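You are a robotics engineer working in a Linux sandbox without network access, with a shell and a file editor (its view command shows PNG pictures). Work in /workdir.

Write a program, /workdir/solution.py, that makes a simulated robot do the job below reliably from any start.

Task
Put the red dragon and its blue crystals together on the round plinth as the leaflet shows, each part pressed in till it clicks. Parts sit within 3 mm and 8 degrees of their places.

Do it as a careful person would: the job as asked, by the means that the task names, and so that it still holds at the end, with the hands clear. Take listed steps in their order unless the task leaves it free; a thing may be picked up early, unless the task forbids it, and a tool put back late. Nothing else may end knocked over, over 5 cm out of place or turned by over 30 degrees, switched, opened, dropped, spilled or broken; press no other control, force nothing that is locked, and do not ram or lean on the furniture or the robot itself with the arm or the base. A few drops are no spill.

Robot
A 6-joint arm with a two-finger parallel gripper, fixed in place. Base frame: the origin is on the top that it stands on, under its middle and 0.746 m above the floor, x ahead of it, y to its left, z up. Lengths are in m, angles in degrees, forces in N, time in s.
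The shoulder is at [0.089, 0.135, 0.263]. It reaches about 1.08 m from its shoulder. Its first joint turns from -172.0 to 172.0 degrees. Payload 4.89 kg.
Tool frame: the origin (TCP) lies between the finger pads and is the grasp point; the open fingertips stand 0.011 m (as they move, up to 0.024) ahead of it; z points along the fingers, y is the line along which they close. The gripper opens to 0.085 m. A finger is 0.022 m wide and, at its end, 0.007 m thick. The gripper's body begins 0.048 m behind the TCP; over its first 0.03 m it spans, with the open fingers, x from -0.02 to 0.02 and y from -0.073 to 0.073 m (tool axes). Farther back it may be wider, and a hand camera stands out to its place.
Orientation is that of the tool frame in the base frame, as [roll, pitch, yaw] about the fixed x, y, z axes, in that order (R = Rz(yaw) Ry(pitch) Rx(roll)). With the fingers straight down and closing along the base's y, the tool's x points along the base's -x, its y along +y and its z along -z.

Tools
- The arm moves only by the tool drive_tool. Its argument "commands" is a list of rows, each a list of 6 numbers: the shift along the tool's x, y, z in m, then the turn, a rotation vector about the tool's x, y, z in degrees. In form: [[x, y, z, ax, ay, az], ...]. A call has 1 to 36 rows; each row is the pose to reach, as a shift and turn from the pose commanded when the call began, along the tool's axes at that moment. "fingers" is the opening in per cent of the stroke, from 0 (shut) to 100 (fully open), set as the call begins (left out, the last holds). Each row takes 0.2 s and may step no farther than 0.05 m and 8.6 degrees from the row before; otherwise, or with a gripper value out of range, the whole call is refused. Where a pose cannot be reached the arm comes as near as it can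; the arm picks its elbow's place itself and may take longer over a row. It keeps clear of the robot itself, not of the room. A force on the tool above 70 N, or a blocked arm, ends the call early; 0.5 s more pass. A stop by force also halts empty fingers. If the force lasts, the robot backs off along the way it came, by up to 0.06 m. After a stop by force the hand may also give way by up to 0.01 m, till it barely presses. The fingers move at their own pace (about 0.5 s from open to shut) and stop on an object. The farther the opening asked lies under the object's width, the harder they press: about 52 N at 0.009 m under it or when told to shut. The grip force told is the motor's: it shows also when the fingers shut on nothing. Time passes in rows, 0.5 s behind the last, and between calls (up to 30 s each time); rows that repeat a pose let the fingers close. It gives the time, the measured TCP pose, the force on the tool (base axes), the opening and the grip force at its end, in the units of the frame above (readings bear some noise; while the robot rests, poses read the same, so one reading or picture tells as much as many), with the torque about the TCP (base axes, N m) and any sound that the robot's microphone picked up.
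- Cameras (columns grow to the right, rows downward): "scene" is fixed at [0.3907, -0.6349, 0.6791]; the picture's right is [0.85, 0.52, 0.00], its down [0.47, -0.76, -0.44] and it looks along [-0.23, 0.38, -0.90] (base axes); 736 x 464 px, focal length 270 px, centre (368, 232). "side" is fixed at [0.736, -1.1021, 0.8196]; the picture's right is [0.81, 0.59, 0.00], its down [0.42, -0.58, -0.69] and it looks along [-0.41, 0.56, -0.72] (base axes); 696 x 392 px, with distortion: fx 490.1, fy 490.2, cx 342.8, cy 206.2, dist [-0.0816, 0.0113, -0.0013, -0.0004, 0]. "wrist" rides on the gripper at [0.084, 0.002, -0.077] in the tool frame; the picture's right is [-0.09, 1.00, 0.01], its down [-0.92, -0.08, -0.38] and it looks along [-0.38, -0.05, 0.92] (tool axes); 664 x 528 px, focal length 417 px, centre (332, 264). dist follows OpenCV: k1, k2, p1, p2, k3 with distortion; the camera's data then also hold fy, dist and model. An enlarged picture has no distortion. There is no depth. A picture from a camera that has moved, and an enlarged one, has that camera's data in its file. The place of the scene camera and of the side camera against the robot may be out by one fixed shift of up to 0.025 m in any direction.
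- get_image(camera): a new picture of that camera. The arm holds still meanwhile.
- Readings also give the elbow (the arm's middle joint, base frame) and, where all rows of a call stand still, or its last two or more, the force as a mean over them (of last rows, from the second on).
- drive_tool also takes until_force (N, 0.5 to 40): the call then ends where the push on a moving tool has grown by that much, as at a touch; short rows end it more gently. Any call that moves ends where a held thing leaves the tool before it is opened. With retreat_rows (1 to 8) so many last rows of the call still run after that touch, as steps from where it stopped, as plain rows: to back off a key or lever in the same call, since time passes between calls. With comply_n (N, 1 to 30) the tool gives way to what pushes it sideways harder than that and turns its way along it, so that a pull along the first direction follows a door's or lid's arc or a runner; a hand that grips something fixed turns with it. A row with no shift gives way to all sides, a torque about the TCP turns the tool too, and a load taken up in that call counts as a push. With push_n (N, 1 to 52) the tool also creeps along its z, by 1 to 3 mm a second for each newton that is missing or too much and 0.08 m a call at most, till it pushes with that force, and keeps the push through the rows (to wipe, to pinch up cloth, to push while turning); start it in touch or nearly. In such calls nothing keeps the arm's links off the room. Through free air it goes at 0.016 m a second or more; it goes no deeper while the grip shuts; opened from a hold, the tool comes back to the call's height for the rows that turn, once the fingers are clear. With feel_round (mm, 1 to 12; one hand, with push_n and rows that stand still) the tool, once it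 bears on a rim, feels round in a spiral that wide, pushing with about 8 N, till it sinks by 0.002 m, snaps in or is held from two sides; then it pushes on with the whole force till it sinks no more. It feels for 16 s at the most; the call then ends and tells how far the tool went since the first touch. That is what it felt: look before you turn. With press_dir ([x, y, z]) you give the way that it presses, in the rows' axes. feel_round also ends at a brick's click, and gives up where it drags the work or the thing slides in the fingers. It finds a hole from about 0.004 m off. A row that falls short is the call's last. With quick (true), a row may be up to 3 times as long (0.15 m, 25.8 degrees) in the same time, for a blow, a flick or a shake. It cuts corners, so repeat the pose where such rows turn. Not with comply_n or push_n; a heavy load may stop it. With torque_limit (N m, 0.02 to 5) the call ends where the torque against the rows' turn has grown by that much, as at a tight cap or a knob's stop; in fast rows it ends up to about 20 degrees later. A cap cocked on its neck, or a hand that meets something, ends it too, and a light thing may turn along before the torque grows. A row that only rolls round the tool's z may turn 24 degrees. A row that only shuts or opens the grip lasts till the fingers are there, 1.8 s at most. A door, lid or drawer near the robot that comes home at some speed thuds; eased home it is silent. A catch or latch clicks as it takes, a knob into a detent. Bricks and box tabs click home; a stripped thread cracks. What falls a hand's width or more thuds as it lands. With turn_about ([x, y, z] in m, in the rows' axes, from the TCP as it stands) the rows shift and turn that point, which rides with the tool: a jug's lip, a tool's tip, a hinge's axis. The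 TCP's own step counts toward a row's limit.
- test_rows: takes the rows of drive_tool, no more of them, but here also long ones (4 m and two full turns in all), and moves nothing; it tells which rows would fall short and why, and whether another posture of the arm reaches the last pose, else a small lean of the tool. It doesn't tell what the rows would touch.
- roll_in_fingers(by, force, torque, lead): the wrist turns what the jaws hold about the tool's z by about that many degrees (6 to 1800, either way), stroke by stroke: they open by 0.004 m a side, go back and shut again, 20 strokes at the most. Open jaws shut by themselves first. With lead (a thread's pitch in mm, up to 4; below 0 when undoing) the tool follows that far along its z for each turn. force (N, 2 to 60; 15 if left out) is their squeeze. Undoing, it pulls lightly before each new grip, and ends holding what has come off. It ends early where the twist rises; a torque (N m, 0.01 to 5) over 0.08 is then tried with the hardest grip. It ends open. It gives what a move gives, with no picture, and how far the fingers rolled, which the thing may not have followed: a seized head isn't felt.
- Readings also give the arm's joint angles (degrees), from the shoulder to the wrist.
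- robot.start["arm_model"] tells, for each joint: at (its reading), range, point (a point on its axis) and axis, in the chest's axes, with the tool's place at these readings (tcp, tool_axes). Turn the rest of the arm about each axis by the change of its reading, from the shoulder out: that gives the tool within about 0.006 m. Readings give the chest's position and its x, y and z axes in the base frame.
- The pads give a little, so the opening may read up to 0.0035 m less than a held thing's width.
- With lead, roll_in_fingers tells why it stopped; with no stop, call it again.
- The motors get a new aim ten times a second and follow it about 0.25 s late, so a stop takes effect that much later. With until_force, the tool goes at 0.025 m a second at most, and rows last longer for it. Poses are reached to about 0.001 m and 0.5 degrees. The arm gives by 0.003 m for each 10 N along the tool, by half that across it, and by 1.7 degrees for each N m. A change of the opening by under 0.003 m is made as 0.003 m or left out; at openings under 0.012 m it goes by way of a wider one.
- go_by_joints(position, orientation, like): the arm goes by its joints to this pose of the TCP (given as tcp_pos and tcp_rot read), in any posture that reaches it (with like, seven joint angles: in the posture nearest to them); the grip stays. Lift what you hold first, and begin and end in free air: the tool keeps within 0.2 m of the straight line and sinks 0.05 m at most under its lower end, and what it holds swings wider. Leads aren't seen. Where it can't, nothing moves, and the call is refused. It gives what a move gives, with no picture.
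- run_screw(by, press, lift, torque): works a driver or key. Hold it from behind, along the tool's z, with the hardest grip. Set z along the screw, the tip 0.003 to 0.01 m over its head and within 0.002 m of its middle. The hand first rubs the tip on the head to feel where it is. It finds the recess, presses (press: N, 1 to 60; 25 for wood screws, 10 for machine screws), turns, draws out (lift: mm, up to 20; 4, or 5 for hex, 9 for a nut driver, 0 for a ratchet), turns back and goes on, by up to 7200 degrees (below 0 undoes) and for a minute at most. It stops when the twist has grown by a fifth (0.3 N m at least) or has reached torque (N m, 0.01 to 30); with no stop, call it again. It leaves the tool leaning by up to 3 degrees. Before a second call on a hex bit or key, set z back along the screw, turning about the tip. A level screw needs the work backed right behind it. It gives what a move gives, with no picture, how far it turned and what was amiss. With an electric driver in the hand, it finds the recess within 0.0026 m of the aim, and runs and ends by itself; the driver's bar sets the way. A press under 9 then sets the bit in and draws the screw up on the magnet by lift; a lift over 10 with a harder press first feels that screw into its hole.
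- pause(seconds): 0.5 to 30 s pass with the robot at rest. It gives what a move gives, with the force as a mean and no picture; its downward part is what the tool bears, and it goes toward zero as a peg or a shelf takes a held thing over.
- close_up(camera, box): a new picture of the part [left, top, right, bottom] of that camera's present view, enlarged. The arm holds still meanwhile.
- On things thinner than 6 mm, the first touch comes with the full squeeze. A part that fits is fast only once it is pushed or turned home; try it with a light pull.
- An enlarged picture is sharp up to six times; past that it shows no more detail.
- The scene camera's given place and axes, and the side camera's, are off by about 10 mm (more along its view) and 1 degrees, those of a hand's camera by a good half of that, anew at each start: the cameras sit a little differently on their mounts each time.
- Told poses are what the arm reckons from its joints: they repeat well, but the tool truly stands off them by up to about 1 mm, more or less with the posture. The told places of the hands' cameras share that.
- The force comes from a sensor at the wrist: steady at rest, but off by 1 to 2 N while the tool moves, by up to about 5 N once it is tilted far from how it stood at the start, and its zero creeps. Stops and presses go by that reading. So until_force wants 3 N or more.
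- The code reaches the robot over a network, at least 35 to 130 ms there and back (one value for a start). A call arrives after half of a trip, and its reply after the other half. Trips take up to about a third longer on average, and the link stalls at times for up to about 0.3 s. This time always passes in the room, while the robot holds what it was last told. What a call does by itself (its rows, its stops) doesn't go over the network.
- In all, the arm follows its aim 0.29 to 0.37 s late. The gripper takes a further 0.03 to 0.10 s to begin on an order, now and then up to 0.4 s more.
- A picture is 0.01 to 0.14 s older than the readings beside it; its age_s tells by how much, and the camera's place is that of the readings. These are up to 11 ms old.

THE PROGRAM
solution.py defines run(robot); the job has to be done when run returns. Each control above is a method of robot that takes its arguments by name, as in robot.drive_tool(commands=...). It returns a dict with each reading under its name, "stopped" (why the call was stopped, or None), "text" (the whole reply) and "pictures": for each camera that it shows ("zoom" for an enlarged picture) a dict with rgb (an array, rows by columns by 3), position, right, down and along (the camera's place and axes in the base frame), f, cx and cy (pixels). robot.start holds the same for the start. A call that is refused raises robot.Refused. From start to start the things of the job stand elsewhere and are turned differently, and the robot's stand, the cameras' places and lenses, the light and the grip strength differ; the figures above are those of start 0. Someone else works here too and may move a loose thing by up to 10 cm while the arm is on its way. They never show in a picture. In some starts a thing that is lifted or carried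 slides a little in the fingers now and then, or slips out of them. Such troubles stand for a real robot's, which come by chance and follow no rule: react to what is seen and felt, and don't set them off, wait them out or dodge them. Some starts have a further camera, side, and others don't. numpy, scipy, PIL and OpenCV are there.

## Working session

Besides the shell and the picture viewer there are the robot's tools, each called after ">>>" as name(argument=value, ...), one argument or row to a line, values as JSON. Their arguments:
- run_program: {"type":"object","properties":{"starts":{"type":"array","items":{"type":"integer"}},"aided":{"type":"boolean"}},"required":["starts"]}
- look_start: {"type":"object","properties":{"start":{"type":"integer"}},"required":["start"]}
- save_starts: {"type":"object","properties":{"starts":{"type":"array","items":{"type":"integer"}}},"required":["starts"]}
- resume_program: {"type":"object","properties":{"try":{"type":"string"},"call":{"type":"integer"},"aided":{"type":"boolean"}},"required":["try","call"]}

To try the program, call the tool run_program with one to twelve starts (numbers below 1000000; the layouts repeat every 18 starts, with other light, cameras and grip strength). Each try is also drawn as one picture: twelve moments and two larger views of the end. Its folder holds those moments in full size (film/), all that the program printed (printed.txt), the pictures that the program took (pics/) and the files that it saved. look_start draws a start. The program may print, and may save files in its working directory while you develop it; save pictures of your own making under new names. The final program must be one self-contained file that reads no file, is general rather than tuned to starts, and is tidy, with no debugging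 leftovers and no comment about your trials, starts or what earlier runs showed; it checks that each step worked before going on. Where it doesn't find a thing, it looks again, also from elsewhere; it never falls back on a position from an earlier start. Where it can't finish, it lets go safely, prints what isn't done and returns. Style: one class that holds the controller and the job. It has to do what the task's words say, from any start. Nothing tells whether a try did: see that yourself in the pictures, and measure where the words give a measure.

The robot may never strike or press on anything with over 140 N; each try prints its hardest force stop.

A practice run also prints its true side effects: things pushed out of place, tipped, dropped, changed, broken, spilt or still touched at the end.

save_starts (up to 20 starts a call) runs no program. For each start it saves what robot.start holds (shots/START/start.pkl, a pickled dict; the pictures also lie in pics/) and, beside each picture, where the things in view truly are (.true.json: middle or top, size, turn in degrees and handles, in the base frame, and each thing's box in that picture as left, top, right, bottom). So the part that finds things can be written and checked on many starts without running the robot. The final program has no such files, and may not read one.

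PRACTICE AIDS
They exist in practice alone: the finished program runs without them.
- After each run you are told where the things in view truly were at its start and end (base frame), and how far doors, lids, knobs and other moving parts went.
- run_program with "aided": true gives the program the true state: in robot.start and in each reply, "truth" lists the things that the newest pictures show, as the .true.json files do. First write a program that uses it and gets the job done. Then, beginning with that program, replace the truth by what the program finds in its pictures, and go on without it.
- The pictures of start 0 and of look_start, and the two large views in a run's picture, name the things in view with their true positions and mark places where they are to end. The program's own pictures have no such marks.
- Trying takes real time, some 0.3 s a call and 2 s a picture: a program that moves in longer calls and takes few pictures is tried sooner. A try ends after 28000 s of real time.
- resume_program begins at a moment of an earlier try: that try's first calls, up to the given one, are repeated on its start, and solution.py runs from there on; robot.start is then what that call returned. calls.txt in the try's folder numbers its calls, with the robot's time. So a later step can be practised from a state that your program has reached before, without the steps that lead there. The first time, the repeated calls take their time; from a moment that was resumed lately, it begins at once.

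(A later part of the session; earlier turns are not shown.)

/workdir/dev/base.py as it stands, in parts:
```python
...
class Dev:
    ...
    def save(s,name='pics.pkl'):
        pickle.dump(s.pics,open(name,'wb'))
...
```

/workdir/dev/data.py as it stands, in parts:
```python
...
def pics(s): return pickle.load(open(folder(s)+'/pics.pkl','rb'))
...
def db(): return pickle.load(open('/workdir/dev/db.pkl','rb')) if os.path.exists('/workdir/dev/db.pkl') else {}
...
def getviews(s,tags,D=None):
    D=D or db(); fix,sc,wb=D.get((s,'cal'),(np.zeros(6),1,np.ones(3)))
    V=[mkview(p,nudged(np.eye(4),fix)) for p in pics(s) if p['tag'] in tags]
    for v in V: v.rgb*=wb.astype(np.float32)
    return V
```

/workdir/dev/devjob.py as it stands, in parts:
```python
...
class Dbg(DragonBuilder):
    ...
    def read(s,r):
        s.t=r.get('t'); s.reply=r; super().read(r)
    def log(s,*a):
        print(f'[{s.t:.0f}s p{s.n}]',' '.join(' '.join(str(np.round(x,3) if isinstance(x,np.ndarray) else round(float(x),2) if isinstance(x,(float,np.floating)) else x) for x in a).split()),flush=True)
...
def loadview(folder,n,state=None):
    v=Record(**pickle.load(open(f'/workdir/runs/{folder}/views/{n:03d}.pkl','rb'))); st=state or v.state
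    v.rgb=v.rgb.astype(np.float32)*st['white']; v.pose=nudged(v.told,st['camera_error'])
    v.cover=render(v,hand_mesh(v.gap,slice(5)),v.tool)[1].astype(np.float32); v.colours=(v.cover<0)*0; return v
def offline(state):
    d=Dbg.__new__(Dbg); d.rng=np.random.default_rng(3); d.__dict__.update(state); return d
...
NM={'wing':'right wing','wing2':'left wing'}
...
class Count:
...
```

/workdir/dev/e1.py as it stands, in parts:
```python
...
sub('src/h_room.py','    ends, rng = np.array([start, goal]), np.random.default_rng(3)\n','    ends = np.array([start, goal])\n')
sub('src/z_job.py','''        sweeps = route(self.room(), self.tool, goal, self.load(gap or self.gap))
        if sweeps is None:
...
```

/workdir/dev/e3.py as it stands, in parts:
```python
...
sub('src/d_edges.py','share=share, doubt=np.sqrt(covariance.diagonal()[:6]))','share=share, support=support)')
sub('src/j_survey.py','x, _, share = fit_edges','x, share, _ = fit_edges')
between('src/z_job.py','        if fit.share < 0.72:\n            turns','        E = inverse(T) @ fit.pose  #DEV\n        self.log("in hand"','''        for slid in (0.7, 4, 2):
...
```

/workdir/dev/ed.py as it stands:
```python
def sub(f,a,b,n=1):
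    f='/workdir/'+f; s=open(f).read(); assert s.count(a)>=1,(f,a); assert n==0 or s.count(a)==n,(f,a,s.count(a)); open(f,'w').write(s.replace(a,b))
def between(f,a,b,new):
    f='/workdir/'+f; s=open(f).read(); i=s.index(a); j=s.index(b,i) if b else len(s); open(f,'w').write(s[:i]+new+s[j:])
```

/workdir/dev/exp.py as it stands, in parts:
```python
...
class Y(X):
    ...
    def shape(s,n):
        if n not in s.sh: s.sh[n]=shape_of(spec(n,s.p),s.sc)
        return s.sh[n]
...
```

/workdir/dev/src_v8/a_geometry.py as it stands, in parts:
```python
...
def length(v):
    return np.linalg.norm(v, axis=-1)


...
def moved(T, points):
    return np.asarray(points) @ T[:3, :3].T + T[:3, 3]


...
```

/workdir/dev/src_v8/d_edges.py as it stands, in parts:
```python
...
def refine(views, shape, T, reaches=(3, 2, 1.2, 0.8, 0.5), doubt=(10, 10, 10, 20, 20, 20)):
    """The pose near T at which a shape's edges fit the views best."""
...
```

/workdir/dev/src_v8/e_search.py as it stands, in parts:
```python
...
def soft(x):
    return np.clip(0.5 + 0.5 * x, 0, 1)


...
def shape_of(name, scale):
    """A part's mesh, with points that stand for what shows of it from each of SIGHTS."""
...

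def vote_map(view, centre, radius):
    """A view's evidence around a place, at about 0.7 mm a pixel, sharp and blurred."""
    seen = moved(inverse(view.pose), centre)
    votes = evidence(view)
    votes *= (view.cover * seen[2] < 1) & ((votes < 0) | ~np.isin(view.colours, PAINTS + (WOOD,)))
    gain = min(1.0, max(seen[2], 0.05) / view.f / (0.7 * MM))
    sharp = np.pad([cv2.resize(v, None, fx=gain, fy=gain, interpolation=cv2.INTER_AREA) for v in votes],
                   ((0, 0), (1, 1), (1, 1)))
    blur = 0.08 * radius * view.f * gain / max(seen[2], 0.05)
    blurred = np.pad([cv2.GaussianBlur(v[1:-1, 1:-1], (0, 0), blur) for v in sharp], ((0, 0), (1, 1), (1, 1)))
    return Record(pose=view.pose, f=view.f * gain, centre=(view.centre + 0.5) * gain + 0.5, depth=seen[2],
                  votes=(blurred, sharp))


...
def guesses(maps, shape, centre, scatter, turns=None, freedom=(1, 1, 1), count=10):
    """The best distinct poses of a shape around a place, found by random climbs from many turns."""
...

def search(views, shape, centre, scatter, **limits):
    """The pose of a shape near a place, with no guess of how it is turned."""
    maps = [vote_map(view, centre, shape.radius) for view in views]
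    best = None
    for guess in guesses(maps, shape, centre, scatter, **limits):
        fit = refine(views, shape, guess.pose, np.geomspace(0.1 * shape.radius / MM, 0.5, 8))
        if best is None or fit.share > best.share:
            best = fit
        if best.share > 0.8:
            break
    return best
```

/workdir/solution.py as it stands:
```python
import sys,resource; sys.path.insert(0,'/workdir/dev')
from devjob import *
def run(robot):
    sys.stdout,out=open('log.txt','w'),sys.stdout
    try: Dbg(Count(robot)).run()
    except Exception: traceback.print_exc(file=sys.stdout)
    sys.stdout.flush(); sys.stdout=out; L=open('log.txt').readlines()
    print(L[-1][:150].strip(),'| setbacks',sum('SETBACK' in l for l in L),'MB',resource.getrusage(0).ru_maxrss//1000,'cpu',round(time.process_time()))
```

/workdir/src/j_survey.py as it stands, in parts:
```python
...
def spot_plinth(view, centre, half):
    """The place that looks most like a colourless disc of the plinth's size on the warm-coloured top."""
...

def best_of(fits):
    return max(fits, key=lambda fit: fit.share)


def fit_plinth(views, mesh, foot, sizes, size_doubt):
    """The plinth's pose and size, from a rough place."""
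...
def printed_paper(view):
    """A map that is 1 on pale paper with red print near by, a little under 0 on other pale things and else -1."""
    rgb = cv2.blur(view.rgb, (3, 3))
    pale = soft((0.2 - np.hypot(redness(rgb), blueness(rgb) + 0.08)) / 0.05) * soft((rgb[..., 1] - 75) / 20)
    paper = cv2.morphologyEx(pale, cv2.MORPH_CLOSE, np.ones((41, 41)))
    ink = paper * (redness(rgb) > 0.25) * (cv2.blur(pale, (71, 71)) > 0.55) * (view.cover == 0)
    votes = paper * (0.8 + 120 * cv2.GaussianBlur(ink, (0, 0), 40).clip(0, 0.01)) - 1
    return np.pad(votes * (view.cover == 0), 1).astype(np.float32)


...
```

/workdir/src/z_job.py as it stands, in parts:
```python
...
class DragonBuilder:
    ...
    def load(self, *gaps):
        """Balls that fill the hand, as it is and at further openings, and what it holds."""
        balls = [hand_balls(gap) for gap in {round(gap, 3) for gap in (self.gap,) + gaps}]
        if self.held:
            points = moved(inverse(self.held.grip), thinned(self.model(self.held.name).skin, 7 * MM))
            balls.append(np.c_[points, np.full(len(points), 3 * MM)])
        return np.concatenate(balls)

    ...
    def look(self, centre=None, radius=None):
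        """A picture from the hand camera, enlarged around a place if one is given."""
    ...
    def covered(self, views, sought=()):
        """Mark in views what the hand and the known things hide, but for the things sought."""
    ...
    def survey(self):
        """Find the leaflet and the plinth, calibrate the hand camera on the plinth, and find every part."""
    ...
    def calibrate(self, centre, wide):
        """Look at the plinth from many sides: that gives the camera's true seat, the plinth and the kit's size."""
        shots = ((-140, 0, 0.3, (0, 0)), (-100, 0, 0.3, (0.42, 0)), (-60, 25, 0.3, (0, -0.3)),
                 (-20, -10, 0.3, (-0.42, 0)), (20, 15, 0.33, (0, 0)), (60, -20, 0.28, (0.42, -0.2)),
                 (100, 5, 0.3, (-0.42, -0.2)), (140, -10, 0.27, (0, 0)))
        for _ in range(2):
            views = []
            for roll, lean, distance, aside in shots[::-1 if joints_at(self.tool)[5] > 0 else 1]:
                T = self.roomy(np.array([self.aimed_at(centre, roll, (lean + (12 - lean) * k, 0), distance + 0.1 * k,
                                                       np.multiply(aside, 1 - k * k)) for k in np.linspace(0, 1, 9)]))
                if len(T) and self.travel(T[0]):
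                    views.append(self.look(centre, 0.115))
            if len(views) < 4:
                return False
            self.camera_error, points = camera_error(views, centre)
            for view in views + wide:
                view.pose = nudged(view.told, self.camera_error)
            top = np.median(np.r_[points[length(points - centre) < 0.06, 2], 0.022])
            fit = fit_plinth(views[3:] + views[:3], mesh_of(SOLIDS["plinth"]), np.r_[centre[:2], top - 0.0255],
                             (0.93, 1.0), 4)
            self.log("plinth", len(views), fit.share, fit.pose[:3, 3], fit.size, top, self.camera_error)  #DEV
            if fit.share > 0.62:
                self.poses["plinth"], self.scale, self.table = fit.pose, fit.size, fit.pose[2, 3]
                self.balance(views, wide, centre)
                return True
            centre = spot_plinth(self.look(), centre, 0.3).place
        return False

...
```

View /workdir/v/a.png

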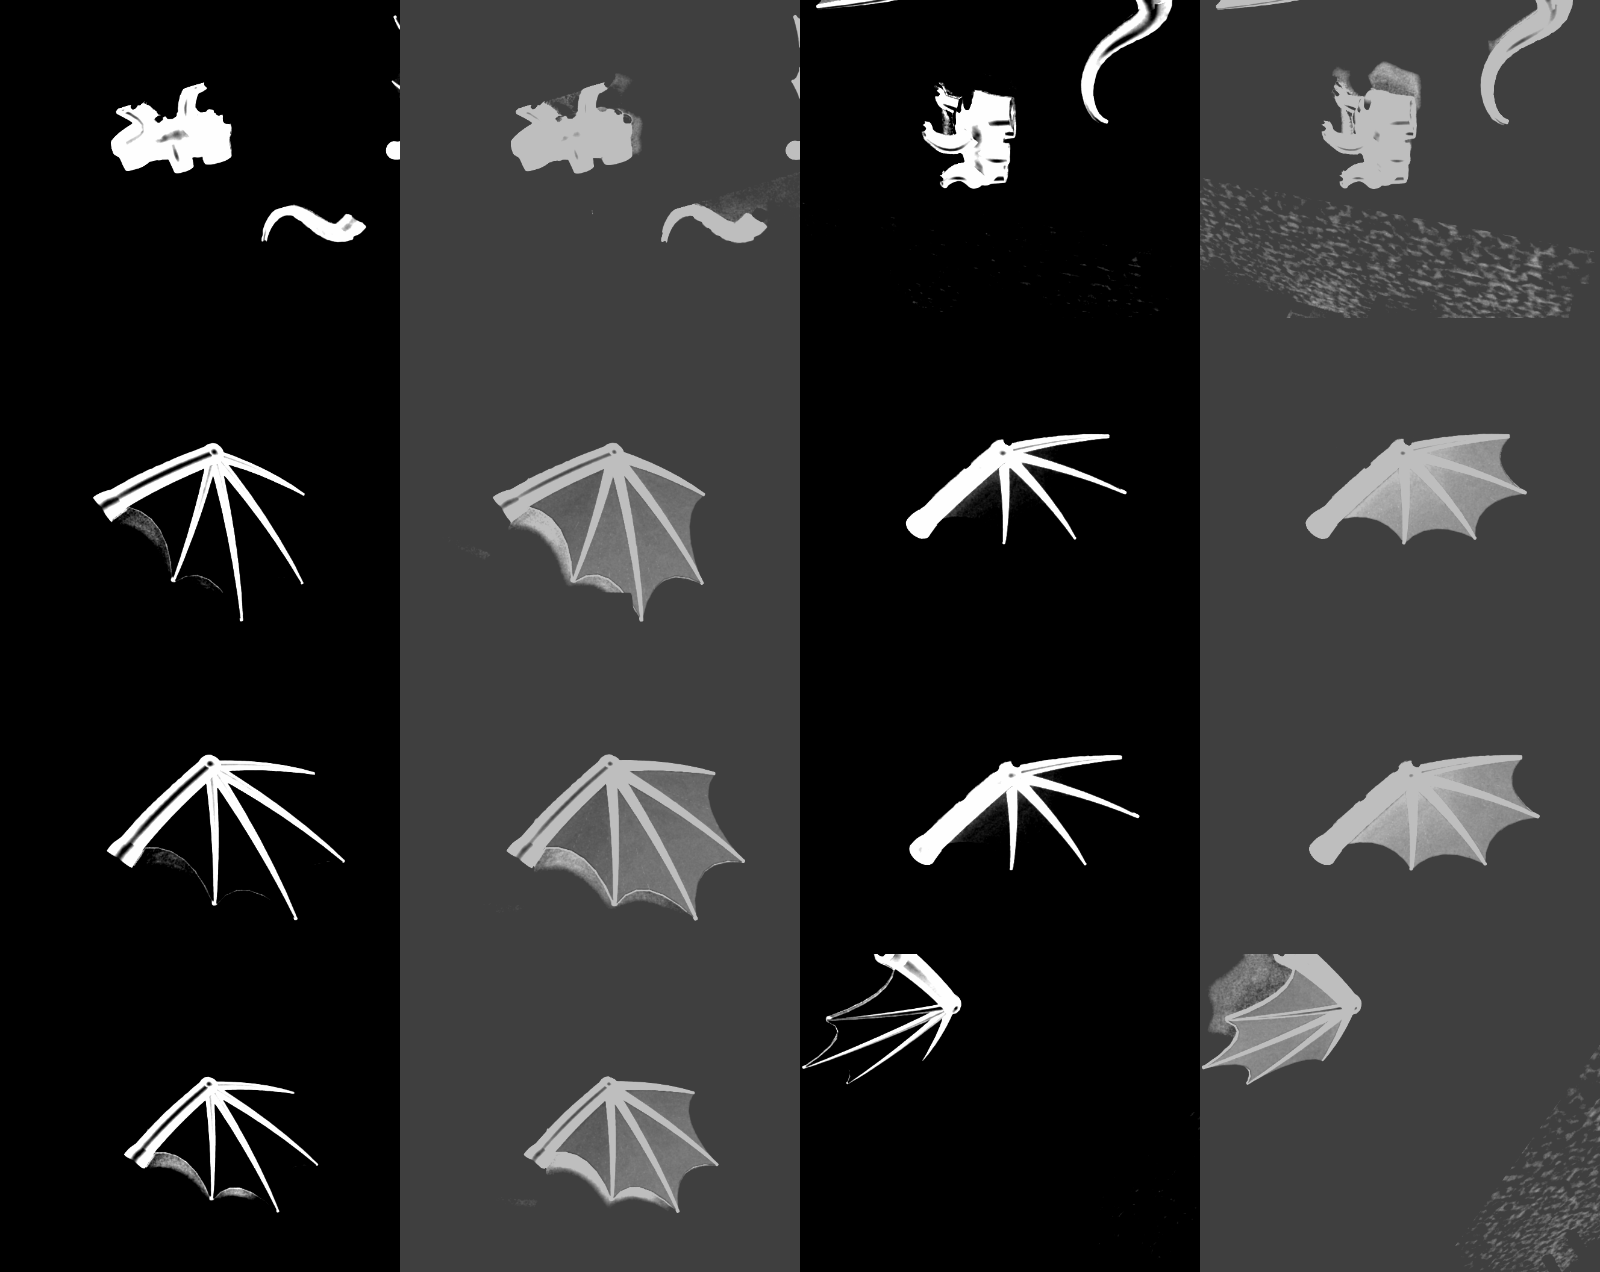

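```bash
cd /workdir/dev; ls; cat data.py; cat t15.py; for d in ../runs/*/views; do echo -n "$d $(ls $d | wc -l); "; done
```

```text
__pycache__
base.py
build.py
built_047.py
cal0.py
core.py
data.py
db.pkl
devjob.py
drops.py
e1.py
ed.py
exp.py
export.py
f2.sh
fake.py
fit0.py
fitcal.py
held_idx.pkl
lg.sh
par.pkl
par_old.pkl
pose0.pkl
pose0b.pkl
pr.py
refit.py
shapes_tail.txt
sol_dev.py
spec.py
src_v1
src_v2
src_v3
src_v4
src_v5
src_v8
st.py
t1.py
t10.py
t11.py
t12.py
t13.py
t14.py
t15.py
t16.py
t17.py
t18.py
t19.py
t2.py
t20.py
t21.py
t22.py
t23.py
t24.py
t25.py
t26.py
t3.py
t30.py
t31.py
t32.py
t33.py
t34.py
t35.py
t4.py
t40.py
t41.py
t42.py
t5.py
t50.py
t51.py
t52.py
t53.py
t54.py
t55.py
t6.py
t7.py
t8.py
t9.py
tri0.py
x_flat.py
x_wide.py
from spec import *
import functools
S6=[1, 2, 3, 5, 6, 7, 8, 9, 11, 12, 15, 16]; S7=[4,10,13,14,17,18]; STARTS=S7+S6
def folder(s): return f'/workdir/runs/{"006" if s in S6 else "007" if s in S7 else "005"}_start{s}'
@functools.lru_cache(2)
def pics(s): return pickle.load(open(folder(s)+'/pics.pkl','rb'))
def tru(s): return pickle.load(open(folder(s or 18)+'/truth.pkl','rb'))
def db(): return pickle.load(open('/workdir/dev/db.pkl','rb')) if os.path.exists('/workdir/dev/db.pkl') else {}
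def savedb(new):
    D=db(); D.update(new); pickle.dump(D,open('/workdir/dev/db.pkl','wb'))
def getviews(s,tags,D=None):
    D=D or db(); fix,sc,wb=D.get((s,'cal'),(np.zeros(6),1,np.ones(3)))
    V=[mkview(p,nudged(np.eye(4),fix)) for p in pics(s) if p['tag'] in tags]
    for v in V: v.rgb*=wb.astype(np.float32)
    return V
from devjob import *
# usage: folder scale n n ...   (n negative: no overlay)
f=sys.argv[1]; ims=[]
for n in map(int,sys.argv[3:]):
    v=loadview(f,abs(n)); d=offline(v.state)
    things={k:T for k,T in d.poses.items() if k!='stand'}
    if d.held: things[d.held.name]=v.tool@inverse(d.held.grip)
    if n>0 and things: ims.append(overlay(v,[(joined([d.model(k).mesh for k in things],list(things.values())),np.eye(4))]))
    else: ims.append(v.rgb.clip(0,255).astype(np.uint8))
mont(ims,min(len(ims),3 if len(ims)!=4 else 2),'/workdir/v/a.png',float(sys.argv[2]))
../runs/048_start208/views 17; ../runs/049_start208/views 9; ../runs/049_start216/views 9; ../runs/049_start217/views 9; ../runs/049_start218/views 9; ../runs/049_start219/views 9; ../runs/049_start220/views 7; ../runs/049_start221/views 9; ../runs/049_start222/views 9; ../runs/049_start223/views 9; ../runs/049_start226/views 9; ../runs/049_start244/views 9; ../runs/049_start262/views 9; ../runs/050_start301/views 161; ../runs/050_start303/views 184; ../runs/050_start308/views 271; 
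```

```bash
cd /workdir/dev; cat > t56.py <<'E'
from devjob import *
import re,collections
print(collections.Counter(p['tag'] for p in pics(4)), collections.Counter(p['tag'] for p in pics(1)))
C=[]; rng=np.random.default_rng(0); D=db()
def slim(v): return Record(rgb=v.rgb.astype(np.float16),pose=v.pose,f=v.f,centre=v.centre,cover=v.cover.astype(np.float16),colours=v.colours.astype(np.int8),doubt=v.doubt)
for f,name in (('050_start308','right wing'),('050_start303','left wing')):
  cases=[(int(m[1]),np.array(m[2].split(),float)) for l in open(f'/workdir/runs/{f}/log.txt') if (m:=re.search(r'p(\d+)\] try '+name+r' [\d.]+ \[(.*)\] \d',l)) and int(m[1])>60]
  for n,c in cases[::2 if len(cases)>10 else 1]:
    V=[loadview(f,n-1),loadview(f,n)]; d=offline(V[1].state); C.append((f'{f[-3:]}',name,d.scale,c,[slim(v) for v in d.covered(V)]))
for s in STARTS:
    for n in ['wing','wing2','body','tail','neck','head','crystal']:
        if (s,n) not in D or (n[0]!='w' and rng.random()<.6): continue
        V=getviews(s,[n],D)[:2]; name=NM.get(n,n); sh=shape_of(name,D[s,'cal'][1])
        if len(V)<2: continue
        c=moved(D[s,n],sh.heart if n[0]!='w' else sh.heart*[.45,1,1])+rng.normal(size=3)*4*MM
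        C.append((f'db',name,D[s,'cal'][1],c,[slim(v) for v in V]))
os.makedirs('/tmp/bench',exist_ok=True)
for k,c in enumerate(C): pickle.dump(c,open(f'/tmp/bench/{k:03d}.pkl','wb'))
print(collections.Counter(c[:2] for c in C))
E
time python3 t56.py; du -sh /tmp/bench; df -h /tmp | tail -1
```

```text
/dev/vda        252G  4.1G   78G   6% /Traceback (most recent call last):
  File "/workdir/dev/t56.py", line 3, in <module>
    print(collections.Counter(p['tag'] for p in pics(4)), collections.Counter(p['tag'] for p in pics(1)))
                                                ~~~~^^^
  File "/workdir/dev/data.py", line 6, in pics
    def pics(s): return pickle.load(open(folder(s)+'/pics.pkl','rb'))
                                    ~~~~^^^^^^^^^^^^^^^^^^^^^^^^^^^^
FileNotFoundError: [Errno 2] No such file or directory: '/workdir/runs/007_start4/pics.pkl'

real	0m0.597s
user	0m0.430s
sys	0m0.115s
du: cannot access '/tmp/bench': No such file or directory
```

```bash
cd /workdir/dev; ls ../runs/*/pics.pkl; sed -i 's/^print(collections.Counter(p.*/print(collections.Counter(p["tag"] for p in pics(1)))/; s/for s in STARTS:/for s in S6:/' t56.py; time python3 t56.py; du -sh /tmp/bench
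```

```text
../runs/006_start1/pics.pkl
../runs/006_start11/pics.pkl
../runs/006_start12/pics.pkl
../runs/006_start15/pics.pkl
../runs/006_start16/pics.pkl
../runs/006_start2/pics.pkl
../runs/006_start3/pics.pkl
../runs/006_start5/pics.pkl
../runs/006_start6/pics.pkl
../runs/006_start7/pics.pkl
../runs/006_start8/pics.pkl
../runs/006_start9/pics.pkl
../runs/009_start18/pics.pkl
../runs/010_start18/pics.pkl
../runs/013_start18/pics.pkl
../runs/016_start18/pics.pkl
Counter({'plinth': 4, 'start': 3, 'over': 3, 'crystal': 3, 'neck': 3, 'head': 3, 'wing': 3, 'tail': 3, 'body': 3, 'wing2': 2})
Counter({('308', 'right wing'): 20, ('db', 'right wing'): 12, ('db', 'left wing'): 8, ('db', 'neck'): 8, ('db', 'body'): 6, ('db', 'tail'): 6, ('db', 'head'): 4, ('db', 'crystal'): 4, ('303', 'left wing'): 2})
422M	/tmp/bench
real	0m15.189s
user	0m14.017s
sys	0m0.640s
```

```bash
cd /workdir/dev; cat > bench.py <<'E'
from devjob import *
import collections, core
def one(f):
    tag,name,scale,c,V=pickle.load(open(f,'rb'))
    if ONLY and ONLY not in name: return None
    for v in V: v.rgb=v.rgb.astype(np.float32); v.cover=v.cover.astype(np.float32)
    sh=shape_of(name,scale); t=time.process_time()
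    fit=core.search(V,sh,c,0.008)
    return tag,name.split()[-1],fit.share,time.process_time()-t
ONLY=sys.argv[1] if len(sys.argv)>1 else ''
if len(sys.argv)>2:
    s=open('/workdir/src/e_search.py').read()
    for a,b in zip(sys.argv[2::2],sys.argv[3::2]):
        assert a in s,a; s=s.replace(a,b.replace('\\n','\n'))
    exec(s,vars(core))
from multiprocessing import Pool
R=collections.defaultdict(list)
for r in Pool(2).map(one,sorted(glob.glob('/tmp/bench/*.pkl')),4):
    if r: R[r[:2]].append(r[2:])
for k,v in R.items():
    v=np.array(v); print(k,(v[:,0]>.56).sum(),'/',len(v),'t %.1f'%v[:,1].mean(),(v[:,0]*100).astype(int))
E
time python3 bench.py; echo; python3 bench.py wing "0.45) - 0.2) / 0.08" "0.45) - 0.12) / 0.06"
```

```text
('308', 'wing') 1 / 20 t 1.9 [46 33 27 32 24 30 30 35 28 27 31 30 27 28 32 76 27 31 35 35]
('303', 'wing') 2 / 2 t 1.5 [78 80]
('db', 'wing') 20 / 20 t 0.7 [84 85 87 83 79 83 83 82 85 84 78 86 81 79 84 87 85 84 80 84]
('db', 'body') 6 / 6 t 1.5 [82 80 76 77 75 82]
('db', 'tail') 6 / 6 t 0.5 [89 86 83 84 84 84]
('db', 'neck') 8 / 8 t 0.8 [94 94 72 91 88 75 91 90]
('db', 'head') 4 / 4 t 0.5 [92 93 91 91]
('db', 'crystal') 4 / 4 t 0.5 [94 96 90 92]

('308', 'wing') 15 / 20 t 2.0 [79 80 77 54 77 77 36 35 78 79 32 73 79 58 77 76 77 76 74 33]
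('303', 'wing') 2 / 2 t 1.2 [78 80]
('db', 'wing') 19 / 20 t 0.9 [85 84 86 84 79 82 85 83 37 84 79 87 82 80 84 87 86 83 79 84]
real	0m46.442s
user	1m30.416s
sys	0m0.644s
```

```bash
cd /workdir/dev; A='cv2.GaussianBlur(v[1:-1, 1:-1], (0, 0), blur)'; for k in 1 2; do echo dil $k; python3 bench.py wing "$A" "cv2.GaussianBlur(cv2.dilate(v[1:-1, 1:-1],np.ones((int($k*blur)|1,)*2)), (0, 0), blur)"; done; echo both;  python3 bench.py wing "$A" "cv2.GaussianBlur(cv2.dilate(v[1:-1, 1:-1],np.ones((int(blur)|1,)*2)), (0, 0), blur)" "0.45) - 0.2) / 0.08" "0.45) - 0.14) / 0.08"; echo close;  python3 bench.py wing "$A" "cv2.GaussianBlur(cv2.morphologyEx(v[1:-1, 1:-1],cv2.MORPH_CLOSE,np.ones((int(5*blur)|1,)*2)), (0, 0), blur)"
```

```text
dil 1
('308', 'wing') 14 / 20 t 2.0 [79 81 77 77 78 79 76 39 78 38 31 73 77 76 38 75 77 76 23 30]
('303', 'wing') 2 / 2 t 1.4 [79 80]
('db', 'wing') 20 / 20 t 0.9 [85 85 87 84 66 83 85 81 85 82 77 86 82 80 84 88 86 84 79 84]
dil 2
('308', 'wing') 17 / 20 t 2.1 [80 81 76 71 77 78 74 35 78 79 24 73 78 77 56 76 76 76 77 26]
('303', 'wing') 2 / 2 t 1.5 [78 80]
('db', 'wing') 19 / 20 t 0.9 [85 85 86 84 79 82 84 62 45 84 79 87 81 80 84 87 87 84 80 85]
both
('308', 'wing') 16 / 20 t 2.0 [78 81 78 76 78 77 75 32 79 80 34 72 78 78 78 75 77 76 51 30]
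('303', 'wing') 2 / 2 t 1.5 [79 80]
('db', 'wing') 19 / 20 t 0.8 [84 85 87 84 80 82 84 50 84 84 78 87 80 79 85 87 85 83 80 84]
close
('308', 'wing') 12 / 20 t 2.1 [79 36 78 74 77 77 42 35 77 78 30 74 78 30 48 77 76 76 36 25]
('303', 'wing') 2 / 2 t 1.3 [78 80]
('db', 'wing') 20 / 20 t 0.8 [84 84 86 84 78 82 84 83 85 83 77 84 79 80 84 87 86 85 80 69]
```

```bash
cd /workdir; cat > /tmp/e.py <<'E'
import sys; sys.path.insert(0,'dev')
from ed import *
sub('src/e_search.py','''def vote_map(view, centre, radius):
    """A view's evidence around a place, at about 0.7 mm a pixel, sharp and blurred."""''','''def vote_map(view, centre, radius, swell=0):
    """A view's evidence around a place, at about 0.7 mm a pixel, sharp and blurred; swell keeps thin ribs in the blur."""''')
sub('src/e_search.py','''    blurred = np.pad([cv2.GaussianBlur(v[1:-1, 1:-1], (0, 0), blur) for v in sharp], ((0, 0), (1, 1), (1, 1)))
''','''    swollen = [cv2.dilate(v[1:-1, 1:-1], np.ones((int(swell * blur) | 1,) * 2)) for v in sharp]
    blurred = np.pad([cv2.GaussianBlur(v, (0, 0), blur) for v in swollen], ((0, 0), (1, 1), (1, 1)))
''')
between('src/e_search.py','''    maps = [vote_map(view, centre, shape.radius) for view in views]
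    best = None''',None,'''    best = Record(share=-1)
    for swell in (1, 2, 0) if SKIN in shape.colours else (0, 1):
        maps = [vote_map(view, centre, shape.radius, swell) for view in views]
        for guess in guesses(maps, shape, centre, scatter, **limits):
            best = best_of([best, refine(views, shape, guess.pose, np.geomspace(0.1 * shape.radius / MM, 0.5, 8))])
            if best.share > 0.8:
                break
        if best.share > 0.7:
            break
    return best
''')
s=open('src/j_survey.py').read()
b='''def best_of(fits):
    return max(fits, key=lambda fit: fit.share)


'''
sub('src/j_survey.py',b,'')
sub('src/e_search.py','def search(views',b+'def search(views')
E
python3 /tmp/e.py; cd dev; python3 bench.py
```

```text
('308', 'wing') 17 / 20 t 3.3 [79 81 77 77 78 79 76 39 78 79 31 73 77 76 56 75 77 76 77 35]
('303', 'wing') 2 / 2 t 1.5 [79 80]
('db', 'wing') 20 / 20 t 1.0 [85 85 87 84 79 83 85 81 85 82 77 86 82 80 84 88 86 84 79 84]
('db', 'body') 6 / 6 t 1.7 [82 80 76 77 75 82]
('db', 'tail') 6 / 6 t 0.5 [89 86 83 84 84 84]
('db', 'neck') 8 / 8 t 1.0 [94 94 72 91 88 75 91 90]
('db', 'head') 4 / 4 t 0.6 [92 93 91 91]
('db', 'crystal') 4 / 4 t 0.5 [94 96 90 92]
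```

```bash
cd /workdir/dev; cat > t57.py <<'E'
from devjob import *
from PIL import Image
f=sys.argv[1]
st=loadview(f,19).state
V=[loadview(f,n,st) for n in range(2,10)]
ims=[np.hstack([v.rgb.clip(0,255).astype(np.uint8) for v in V]),np.hstack([np.dstack([((printed_paper(v)[1:-1,1:-1]+1)*127).astype(np.uint8)]*3) for v in V])]
Image.fromarray(cv2.resize(np.vstack(ims),None,fx=.36,fy=.36,interpolation=cv2.INTER_AREA)).save('/workdir/v/a.png')
print(st['poses']['leaflet'])
E
python3 t57.py 050_start301
```

```text
[[-0.0017 -1.      0.     -0.134 ]
 [ 1.     -0.0017  0.     -0.7393]
 [ 0.      0.      1.      0.0008]
 [ 0.      0.      0.      1.    ]]
```

View /workdir/v/a.png

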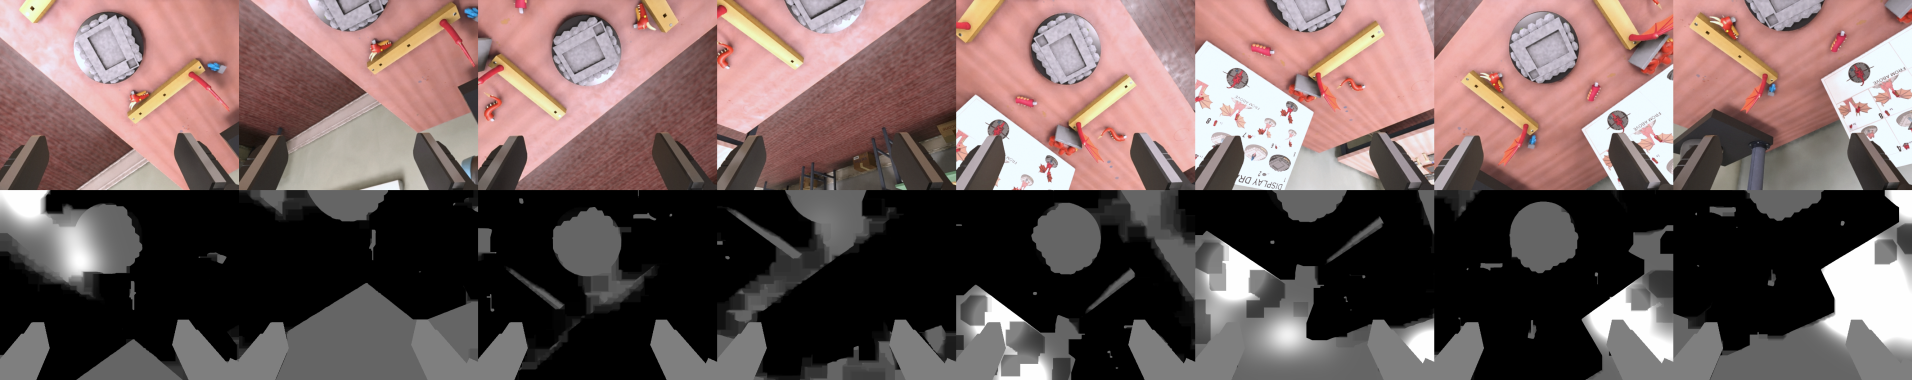

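```bash
cd /workdir; cat > /tmp/e.py <<'E'
import sys; sys.path.insert(0,'dev')
from ed import *
sub('src/j_survey.py','''    paper = cv2.morphologyEx(pale, cv2.MORPH_CLOSE, np.ones((41, 41)))
''','''    pale = np.maximum(pale, soft((rgb.min(2) - 205) / 10))
    paper = cv2.morphologyEx(pale, cv2.MORPH_CLOSE, np.ones((41, 41)))
''')
sub('src/z_job.py','''            top = np.median(np.r_[points[length(points - centre) < 0.06, 2], 0.022])
''','''            centre = np.median([spot_plinth(view, centre, 0.2).place for view in views + wide], 0)
            top = np.median(np.r_[points[length(points - centre) < 0.06, 2], 0.022])
''')
sub('src/z_job.py','''fit.size, top, self.camera_error)''','''fit.size, top, self.camera_error, "spot", centre)''')
E
python3 /tmp/e.py; cat > dev/x_survey.py <<'E'
import sys; sys.path.insert(0,'/workdir/dev')
from devjob import *
def run(robot):
    sys.stdout,out=open('log.txt','w'),sys.stdout
    s=Dbg(Count(robot)); s.find_missing=lambda *a: s.look()
    try: s.survey()
    except Exception: traceback.print_exc(file=sys.stdout)
    sys.stdout.flush(); sys.stdout=out
    print('ok')
E
cp dev/x_survey.py solution.py; rm -rf runs/050_start308/pics
```

```text
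(no output)
```

>>> run_program(
  starts=[301,304,305,309,210,310,311,312,313,314,315,317],
  aided=true,
)

```text
start 301: the program ran to its end; ended at 7 s after 6 calls; force stops 0; side effects: none; picture: runs/051_start301/film.png
truly, at the start (base frame, m): dragon plinth middle [0.237, -0.605, 0.012], turned 166.0 degrees; crystal cluster middle [0.045, -0.373, 0.008], turned 121.0 degrees; dragon body middle [0.035, -0.814, 0.024], turned -161.0 degrees; dragon tail middle [0.162, -0.91, 0.019], turned 53.0 degrees; dragon wing middle [0.115, -0.844, 0.068], turned 91.0 degrees; dragon wing middle [0.107, -0.356, 0.068], turned 91.0 degrees; dragon neck middle [0.052, -0.633, 0.008], turned -123.0 degrees; dragon head middle [0.266, -0.446, 0.007], turned -151.0 degrees
truly, at the end (base frame, m): dragon plinth middle [0.237, -0.605, 0.012], turned 166.0 degrees; crystal cluster middle [0.045, -0.373, 0.008], turned 121.0 degrees; dragon body middle [0.035, -0.814, 0.024], turned -161.0 degrees; dragon tail middle [0.162, -0.91, 0.019], turned 53.0 degrees; dragon wing middle [0.115, -0.844, 0.068], turned 91.0 degrees; dragon wing middle [0.107, -0.356, 0.068], turned 91.0 degrees; dragon neck middle [0.052, -0.633, 0.008], turned -123.0 degrees; dragon head middle [0.266, -0.446, 0.007], turned -151.0 degrees
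ok

start 304: the program ran to its end; ended at 7 s after 6 calls; force stops 0; side effects: none; picture: runs/051_start304/film.png
truly, at the start (base frame, m): dragon plinth middle [0.149, -0.526, 0.004], turned -124.0 degrees; crystal cluster middle [0.315, -0.499, 0.001], turned 166.0 degrees; dragon body middle [0.044, -0.772, 0.016], turned 180.0 degrees; dragon tail middle [0.24, -0.67, 0.012], turned -69.0 degrees; dragon wing middle [0.152, -0.781, 0.059], turned 95.0 degrees; dragon wing middle [0.113, -0.299, 0.059], turned 95.0 degrees; dragon neck middle [0.283, -0.398, 0.001], turned 18.0 degrees; dragon head middle [0.372, -0.528, 0.0], turned 169.0 degrees; leaflet middle [-0.142, -0.49, 0.131], turned 94.0 degrees
truly, at the end (base frame, m): dragon plinth middle [0.149, -0.526, 0.004], turned -124.0 degrees; crystal cluster middle [0.315, -0.499, 0.001], turned 166.0 degrees; dragon body middle [0.044, -0.772, 0.016], turned 180.0 degrees; dragon tail middle [0.24, -0.67, 0.012], turned -69.0 degrees; dragon wing middle [0.152, -0.781, 0.059], turned 95.0 degrees; dragon wing middle [0.113, -0.299, 0.059], turned 95.0 degrees; dragon neck middle [0.283, -0.398, 0.001], turned 18.0 degrees; dragon head middle [0.372, -0.528, 0.0], turned 169.0 degrees; leaflet middle [-0.142, -0.49, 0.131], turned 94.0 degrees
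ok

start 305: the program ran to its end; ended at 15 s after 8 calls; force stops 0; side effects: none; picture: runs/051_start305/film.png
truly, at the start (base frame, m): dragon plinth middle [0.234, -0.648, 0.009], turned -31.0 degrees; crystal cluster middle [-0.003, -0.433, 0.005], turned -150.0 degrees; dragon body middle [0.166, -0.859, 0.02], turned 140.0 degrees; dragon tail middle [0.326, -0.887, 0.016], turned 131.0 degrees; dragon wing middle [0.075, -0.823, 0.062], turned 86.0 degrees; dragon wing middle [0.11, -0.343, 0.062], turned 86.0 degrees; dragon neck middle [0.039, -0.561, 0.005], turned -130.0 degrees; dragon head middle [0.244, -0.501, 0.005], turned -104.0 degrees; leaflet middle [-0.169, -0.446, 0.123], turned 87.0 degrees
truly, at the end (base frame, m): dragon plinth middle [0.234, -0.648, 0.009], turned -31.0 degrees; crystal cluster middle [-0.003, -0.433, 0.005], turned -150.0 degrees; dragon body middle [0.166, -0.859, 0.02], turned 140.0 degrees; dragon tail middle [0.326, -0.887, 0.016], turned 131.0 degrees; dragon wing middle [0.075, -0.823, 0.062], turned 86.0 degrees; dragon wing middle [0.11, -0.343, 0.062], turned 86.0 degrees; dragon neck middle [0.039, -0.561, 0.005], turned -130.0 degrees; dragon head middle [0.244, -0.501, 0.005], turned -104.0 degrees
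ok

start 309: the program ran to its end; ended at 7 s after 6 calls; force stops 0; side effects: none; picture: runs/051_start309/film.png
truly, at the start (base frame, m): dragon plinth middle [0.553, 0.218, 0.006], turned 179.0 degrees; crystal cluster middle [0.299, 0.109, 0.002], turned 96.0 degrees; dragon body middle [0.975, 0.329, 0.017], turned -89.0 degrees; dragon tail middle [0.864, 0.075, 0.005], turned 41.0 degrees; dragon wing middle [0.802, 0.148, 0.057], turned 176.0 degrees; dragon wing middle [0.326, 0.179, 0.057], turned 176.0 degrees; dragon neck middle [0.522, 0.393, 0.002], turned 72.0 degrees; dragon head middle [0.329, 0.268, 0.002], turned -116.0 degrees; leaflet middle [0.612, -0.118, 0.13], turned 173.0 degrees
truly, at the end (base frame, m): dragon plinth middle [0.553, 0.218, 0.006], turned 179.0 degrees; crystal cluster middle [0.299, 0.109, 0.002], turned 96.0 degrees; dragon body middle [0.975, 0.329, 0.017], turned -89.0 degrees; dragon tail middle [0.864, 0.075, 0.005], turned 41.0 degrees; dragon wing middle [0.802, 0.148, 0.057], turned 176.0 degrees; dragon wing middle [0.326, 0.179, 0.057], turned 176.0 degrees; dragon neck middle [0.522, 0.393, 0.002], turned 72.0 degrees; dragon head middle [0.329, 0.268, 0.002], turned -116.0 degrees; leaflet middle [0.612, -0.118, 0.13], turned 173.0 degrees
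ok

start 210: the program ran to its end; ended at 14 s after 7 calls; force stops 0; side effects: none; picture: runs/051_start210/film.png
truly, at the start (base frame, m): dragon plinth middle [0.297, -0.49, 0.012], turned -100.0 degrees; crystal cluster middle [0.38, -0.18, 0.008], turned 17.0 degrees; dragon body middle [0.389, -0.837, 0.024], turned -5.0 degrees; dragon tail middle [0.417, -0.7, 0.011], turned 163.0 degrees; dragon wing middle [0.214, -0.766, 0.067], turned 93.0 degrees; dragon wing middle [0.185, -0.281, 0.067], turned 93.0 degrees; dragon neck middle [0.414, -0.223, 0.008], turned -37.0 degrees; dragon head middle [0.418, -0.383, 0.008], turned -131.0 degrees
truly, at the end (base frame, m): dragon plinth middle [0.297, -0.49, 0.012], turned -100.0 degrees; crystal cluster middle [0.38, -0.18, 0.008], turned 17.0 degrees; dragon body middle [0.389, -0.837, 0.024], turned -5.0 degrees; dragon tail middle [0.417, -0.7, 0.011], turned 163.0 degrees; dragon wing middle [0.214, -0.766, 0.067], turned 93.0 degrees; dragon wing middle [0.185, -0.281, 0.067], turned 93.0 degrees; dragon neck middle [0.414, -0.223, 0.008], turned -37.0 degrees; dragon head middle [0.418, -0.383, 0.008], turned -131.0 degrees; leaflet middle [-0.004, -0.513, 0.126], turned 108.0 degrees
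ok

start 310: the program ran to its end; ended at 14 s after 7 calls; force stops 0; side effects: none; picture: runs/051_start310/film.png
truly, at the start (base frame, m): dragon plinth middle [0.051, -0.566, 0.01], turned -15.0 degrees; crystal cluster middle [0.002, -0.25, 0.007], turned 114.0 degrees; dragon body middle [0.28, -0.731, 0.021], turned -9.0 degrees; dragon tail middle [0.277, -0.516, 0.017], turned -99.0 degrees; dragon wing middle [0.045, -0.827, 0.062], turned 88.0 degrees; dragon wing middle [0.061, -0.349, 0.062], turned 88.0 degrees; dragon neck middle [0.185, -0.319, 0.006], turned 11.0 degrees; dragon head middle [0.228, -0.196, 0.006], turned 161.0 degrees
truly, at the end (base frame, m): dragon plinth middle [0.051, -0.566, 0.01], turned -15.0 degrees; crystal cluster middle [0.002, -0.25, 0.007], turned 114.0 degrees; dragon body middle [0.28, -0.731, 0.021], turned -9.0 degrees; dragon tail middle [0.277, -0.516, 0.017], turned -99.0 degrees; dragon wing middle [0.045, -0.827, 0.062], turned 88.0 degrees; dragon wing middle [0.061, -0.349, 0.062], turned 88.0 degrees; dragon neck middle [0.185, -0.319, 0.006], turned 11.0 degrees; dragon head middle [0.228, -0.196, 0.006], turned 161.0 degrees; leaflet middle [-0.209, -0.563, 0.135], turned 90.0 degrees
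ok

start 311: the program ran to its end; ended at 7 s after 6 calls; force stops 0; side effects: none; picture: runs/051_start311/film.png
truly, at the start (base frame, m): dragon plinth middle [0.197, -0.56, 0.009], turned 63.0 degrees; crystal cluster middle [0.285, -0.328, 0.006], turned -108.0 degrees; dragon body middle [0.259, -0.839, 0.02], turned 70.0 degrees; dragon tail middle [0.383, -0.713, 0.016], turned 8.0 degrees; dragon wing middle [0.167, -0.795, 0.06], turned 89.0 degrees; dragon wing middle [0.179, -0.319, 0.06], turned 89.0 degrees; dragon neck middle [0.432, -0.497, 0.006], turned -114.0 degrees; dragon head middle [0.438, -0.308, 0.005], turned 42.0 degrees; leaflet middle [-0.099, -0.598, 0.139], turned 95.0 degrees
truly, at the end (base frame, m): dragon plinth middle [0.197, -0.56, 0.009], turned 63.0 degrees; crystal cluster middle [0.285, -0.328, 0.006], turned -108.0 degrees; dragon body middle [0.259, -0.839, 0.02], turned 70.0 degrees; dragon tail middle [0.383, -0.713, 0.016], turned 8.0 degrees; dragon wing middle [0.167, -0.795, 0.06], turned 89.0 degrees; dragon wing middle [0.179, -0.319, 0.06], turned 89.0 degrees; dragon neck middle [0.432, -0.497, 0.006], turned -114.0 degrees; dragon head middle [0.438, -0.308, 0.005], turned 42.0 degrees; leaflet middle [-0.099, -0.598, 0.139], turned 95.0 degrees
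ok

start 312: the program ran to its end; ended at 9 s after 6 calls; force stops 0; side effects: none; picture: runs/051_start312/film.png
truly, at the start (base frame, m): dragon plinth middle [0.552, 0.163, 0.013], turned 155.0 degrees; crystal cluster middle [0.402, 0.325, 0.009], turned 96.0 degrees; dragon body middle [0.786, -0.041, 0.026], turned 94.0 degrees; dragon tail middle [0.804, 0.194, 0.021], turned 128.0 degrees; dragon wing middle [0.828, 0.049, 0.071], turned 177.0 degrees; dragon wing middle [0.339, 0.077, 0.071], turned 177.0 degrees; dragon neck middle [0.345, 0.27, 0.009], turned -117.0 degrees; dragon head middle [0.434, -0.003, 0.009], turned 28.0 degrees
truly, at the end (base frame, m): dragon plinth middle [0.552, 0.163, 0.013], turned 155.0 degrees; crystal cluster middle [0.402, 0.325, 0.009], turned 96.0 degrees; dragon body middle [0.786, -0.041, 0.026], turned 94.0 degrees; dragon tail middle [0.804, 0.194, 0.021], turned 128.0 degrees; dragon wing middle [0.828, 0.049, 0.071], turned 177.0 degrees; dragon wing middle [0.339, 0.077, 0.071], turned 177.0 degrees; dragon neck middle [0.345, 0.27, 0.009], turned -117.0 degrees; dragon head middle [0.434, -0.003, 0.009], turned 28.0 degrees
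ok

start 313: the program ran to its end; ended at 8 s after 6 calls; force stops 0; side effects: none; picture: runs/051_start313/film.png
truly, at the start (base frame, m): dragon plinth middle [0.437, -0.423, 0.005], turned -61.0 degrees; crystal cluster middle [0.516, -0.704, 0.001], turned 57.0 degrees; dragon body middle [0.35, -0.136, 0.015], turned -176.0 degrees; dragon tail middle [0.157, -0.35, 0.001], turned -26.0 degrees; dragon wing middle [0.284, -0.207, 0.055], turned -50.0 degrees; dragon wing middle [0.587, -0.573, 0.055], turned -50.0 degrees; dragon neck middle [0.646, -0.549, 0.001], turned 68.0 degrees; dragon head middle [0.554, -0.802, 0.001], turned -132.0 degrees; leaflet middle [0.652, -0.286, 0.116], turned -60.0 degrees
truly, at the end (base frame, m): dragon plinth middle [0.437, -0.423, 0.005], turned -61.0 degrees; crystal cluster middle [0.516, -0.704, 0.001], turned 57.0 degrees; dragon body middle [0.35, -0.136, 0.015], turned -176.0 degrees; dragon tail middle [0.157, -0.35, 0.001], turned -26.0 degrees; dragon wing middle [0.284, -0.207, 0.055], turned -50.0 degrees; dragon wing middle [0.587, -0.573, 0.055], turned -50.0 degrees; dragon neck middle [0.646, -0.549, 0.001], turned 68.0 degrees; dragon head middle [0.554, -0.802, 0.001], turned -132.0 degrees; leaflet middle [0.652, -0.286, 0.116], turned -60.0 degrees
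ok

start 314: the program ran to its end; ended at 10 s after 6 calls; force stops 0; side effects: none; picture: runs/051_start314/film.png
truly, at the start (base frame, m): dragon plinth middle [0.05, -0.568, 0.006], turned 0.0 degrees; crystal cluster middle [0.087, -0.407, 0.002], turned -106.0 degrees; dragon body middle [0.312, -0.941, 0.018], turned 151.0 degrees; dragon tail middle [0.291, -0.608, 0.014], turned 30.0 degrees; dragon wing middle [0.086, -0.786, 0.063], turned 92.0 degrees; dragon wing middle [0.068, -0.298, 0.063], turned 92.0 degrees; dragon neck middle [0.28, -0.269, 0.002], turned -105.0 degrees; dragon head middle [0.014, -0.404, 0.002], turned 56.0 degrees
truly, at the end (base frame, m): dragon plinth middle [0.05, -0.568, 0.006], turned 0.0 degrees; crystal cluster middle [0.087, -0.407, 0.002], turned -106.0 degrees; dragon body middle [0.312, -0.941, 0.018], turned 151.0 degrees; dragon tail middle [0.291, -0.608, 0.014], turned 30.0 degrees; dragon wing middle [0.086, -0.786, 0.063], turned 92.0 degrees; dragon wing middle [0.068, -0.298, 0.063], turned 92.0 degrees; dragon neck middle [0.28, -0.269, 0.002], turned -105.0 degrees; dragon head middle [0.014, -0.404, 0.002], turned 56.0 degrees; leaflet middle [-0.19, -0.567, 0.129], turned 97.0 degrees
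ok

start 315: the program ran to its end; ended at 8 s after 6 calls; force stops 0; side effects: none; picture: runs/051_start315/film.png
truly, at the start (base frame, m): dragon plinth middle [0.205, -0.533, 0.009], turned 166.0 degrees; crystal cluster middle [0.263, -0.28, 0.005], turned 91.0 degrees; dragon body middle [0.276, -0.877, 0.021], turned 97.0 degrees; dragon tail middle [0.371, -0.533, 0.008], turned -127.0 degrees; dragon wing middle [0.152, -0.784, 0.066], turned 94.0 degrees; dragon wing middle [0.12, -0.297, 0.066], turned 94.0 degrees; dragon neck middle [0.063, -0.527, 0.005], turned -74.0 degrees; dragon head middle [0.421, -0.61, 0.005], turned 107.0 degrees
truly, at the end (base frame, m): dragon plinth middle [0.205, -0.533, 0.009], turned 166.0 degrees; crystal cluster middle [0.263, -0.28, 0.005], turned 91.0 degrees; dragon body middle [0.276, -0.877, 0.021], turned 97.0 degrees; dragon tail middle [0.371, -0.533, 0.008], turned -127.0 degrees; dragon wing middle [0.152, -0.784, 0.066], turned 94.0 degrees; dragon wing middle [0.12, -0.297, 0.066], turned 94.0 degrees; dragon neck middle [0.063, -0.527, 0.005], turned -74.0 degrees; dragon head middle [0.421, -0.61, 0.005], turned 107.0 degrees; leaflet middle [-0.115, -0.592, 0.127], turned 89.0 degrees
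ok

start 317: the program ran to its end; ended at 6 s after 6 calls; force stops 0; side effects: none; picture: runs/051_start317/film.png
truly, at the start (base frame, m): dragon plinth middle [0.043, 0.568, 0.004], turned 51.0 degrees; crystal cluster middle [-0.036, 0.286, 0.001], turned -141.0 degrees; dragon body middle [0.087, 0.898, 0.015], turned 176.0 degrees; dragon tail middle [0.047, 0.8, 0.003], turned -26.0 degrees; dragon wing middle [0.194, 0.832, 0.056], turned -91.0 degrees; dragon wing middle [0.189, 0.354, 0.056], turned -91.0 degrees; dragon neck middle [0.132, 0.348, 0.001], turned 48.0 degrees; dragon head middle [0.265, 0.439, 0.001], turned 153.0 degrees; leaflet middle [0.447, 0.559, 0.133], turned -95.0 degrees
truly, at the end (base frame, m): dragon plinth middle [0.043, 0.568, 0.004], turned 51.0 degrees; crystal cluster middle [-0.036, 0.286, 0.001], turned -141.0 degrees; dragon body middle [0.087, 0.898, 0.015], turned 176.0 degrees; dragon tail middle [0.047, 0.8, 0.003], turned -26.0 degrees; dragon wing middle [0.194, 0.832, 0.056], turned -91.0 degrees; dragon wing middle [0.189, 0.354, 0.056], turned -91.0 degrees; dragon neck middle [0.132, 0.348, 0.001], turned 48.0 degrees; dragon head middle [0.265, 0.439, 0.001], turned 153.0 degrees
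ok
```

```bash
cd /workdir; tail -2 runs/051_start301/log.txt; rm -rf runs/051_*; cat > dev/x_survey.py <<'E'
import sys; sys.path.insert(0,'/workdir/dev')
from devjob import *
Dbg.find_missing=lambda s,*a: s.look()
def run(robot):
    sys.stdout,out=open('log.txt','w'),sys.stdout
    s=Dbg(Count(robot))
    try: s.survey()
    except Exception: traceback.print_exc(file=sys.stdout)
    sys.stdout.flush(); sys.stdout=out
E
cp dev/x_survey.py solution.py
```

```text
    ~~~~~~~~~~~^^^^^^^^^^^^^^^^^^^^^^^^^^^^^^^^^^^^^^^^^^^^^^^^^^^^^^^^^^^^^^^^^^^^^^^^^^^^^^^^^^^^^^^^^^^^^^^^^^^^^^^^^^^^^^^^^^^^^^^^^^^^^^
AttributeError: Can't get local object 'run.<locals>.<lambda>'
```

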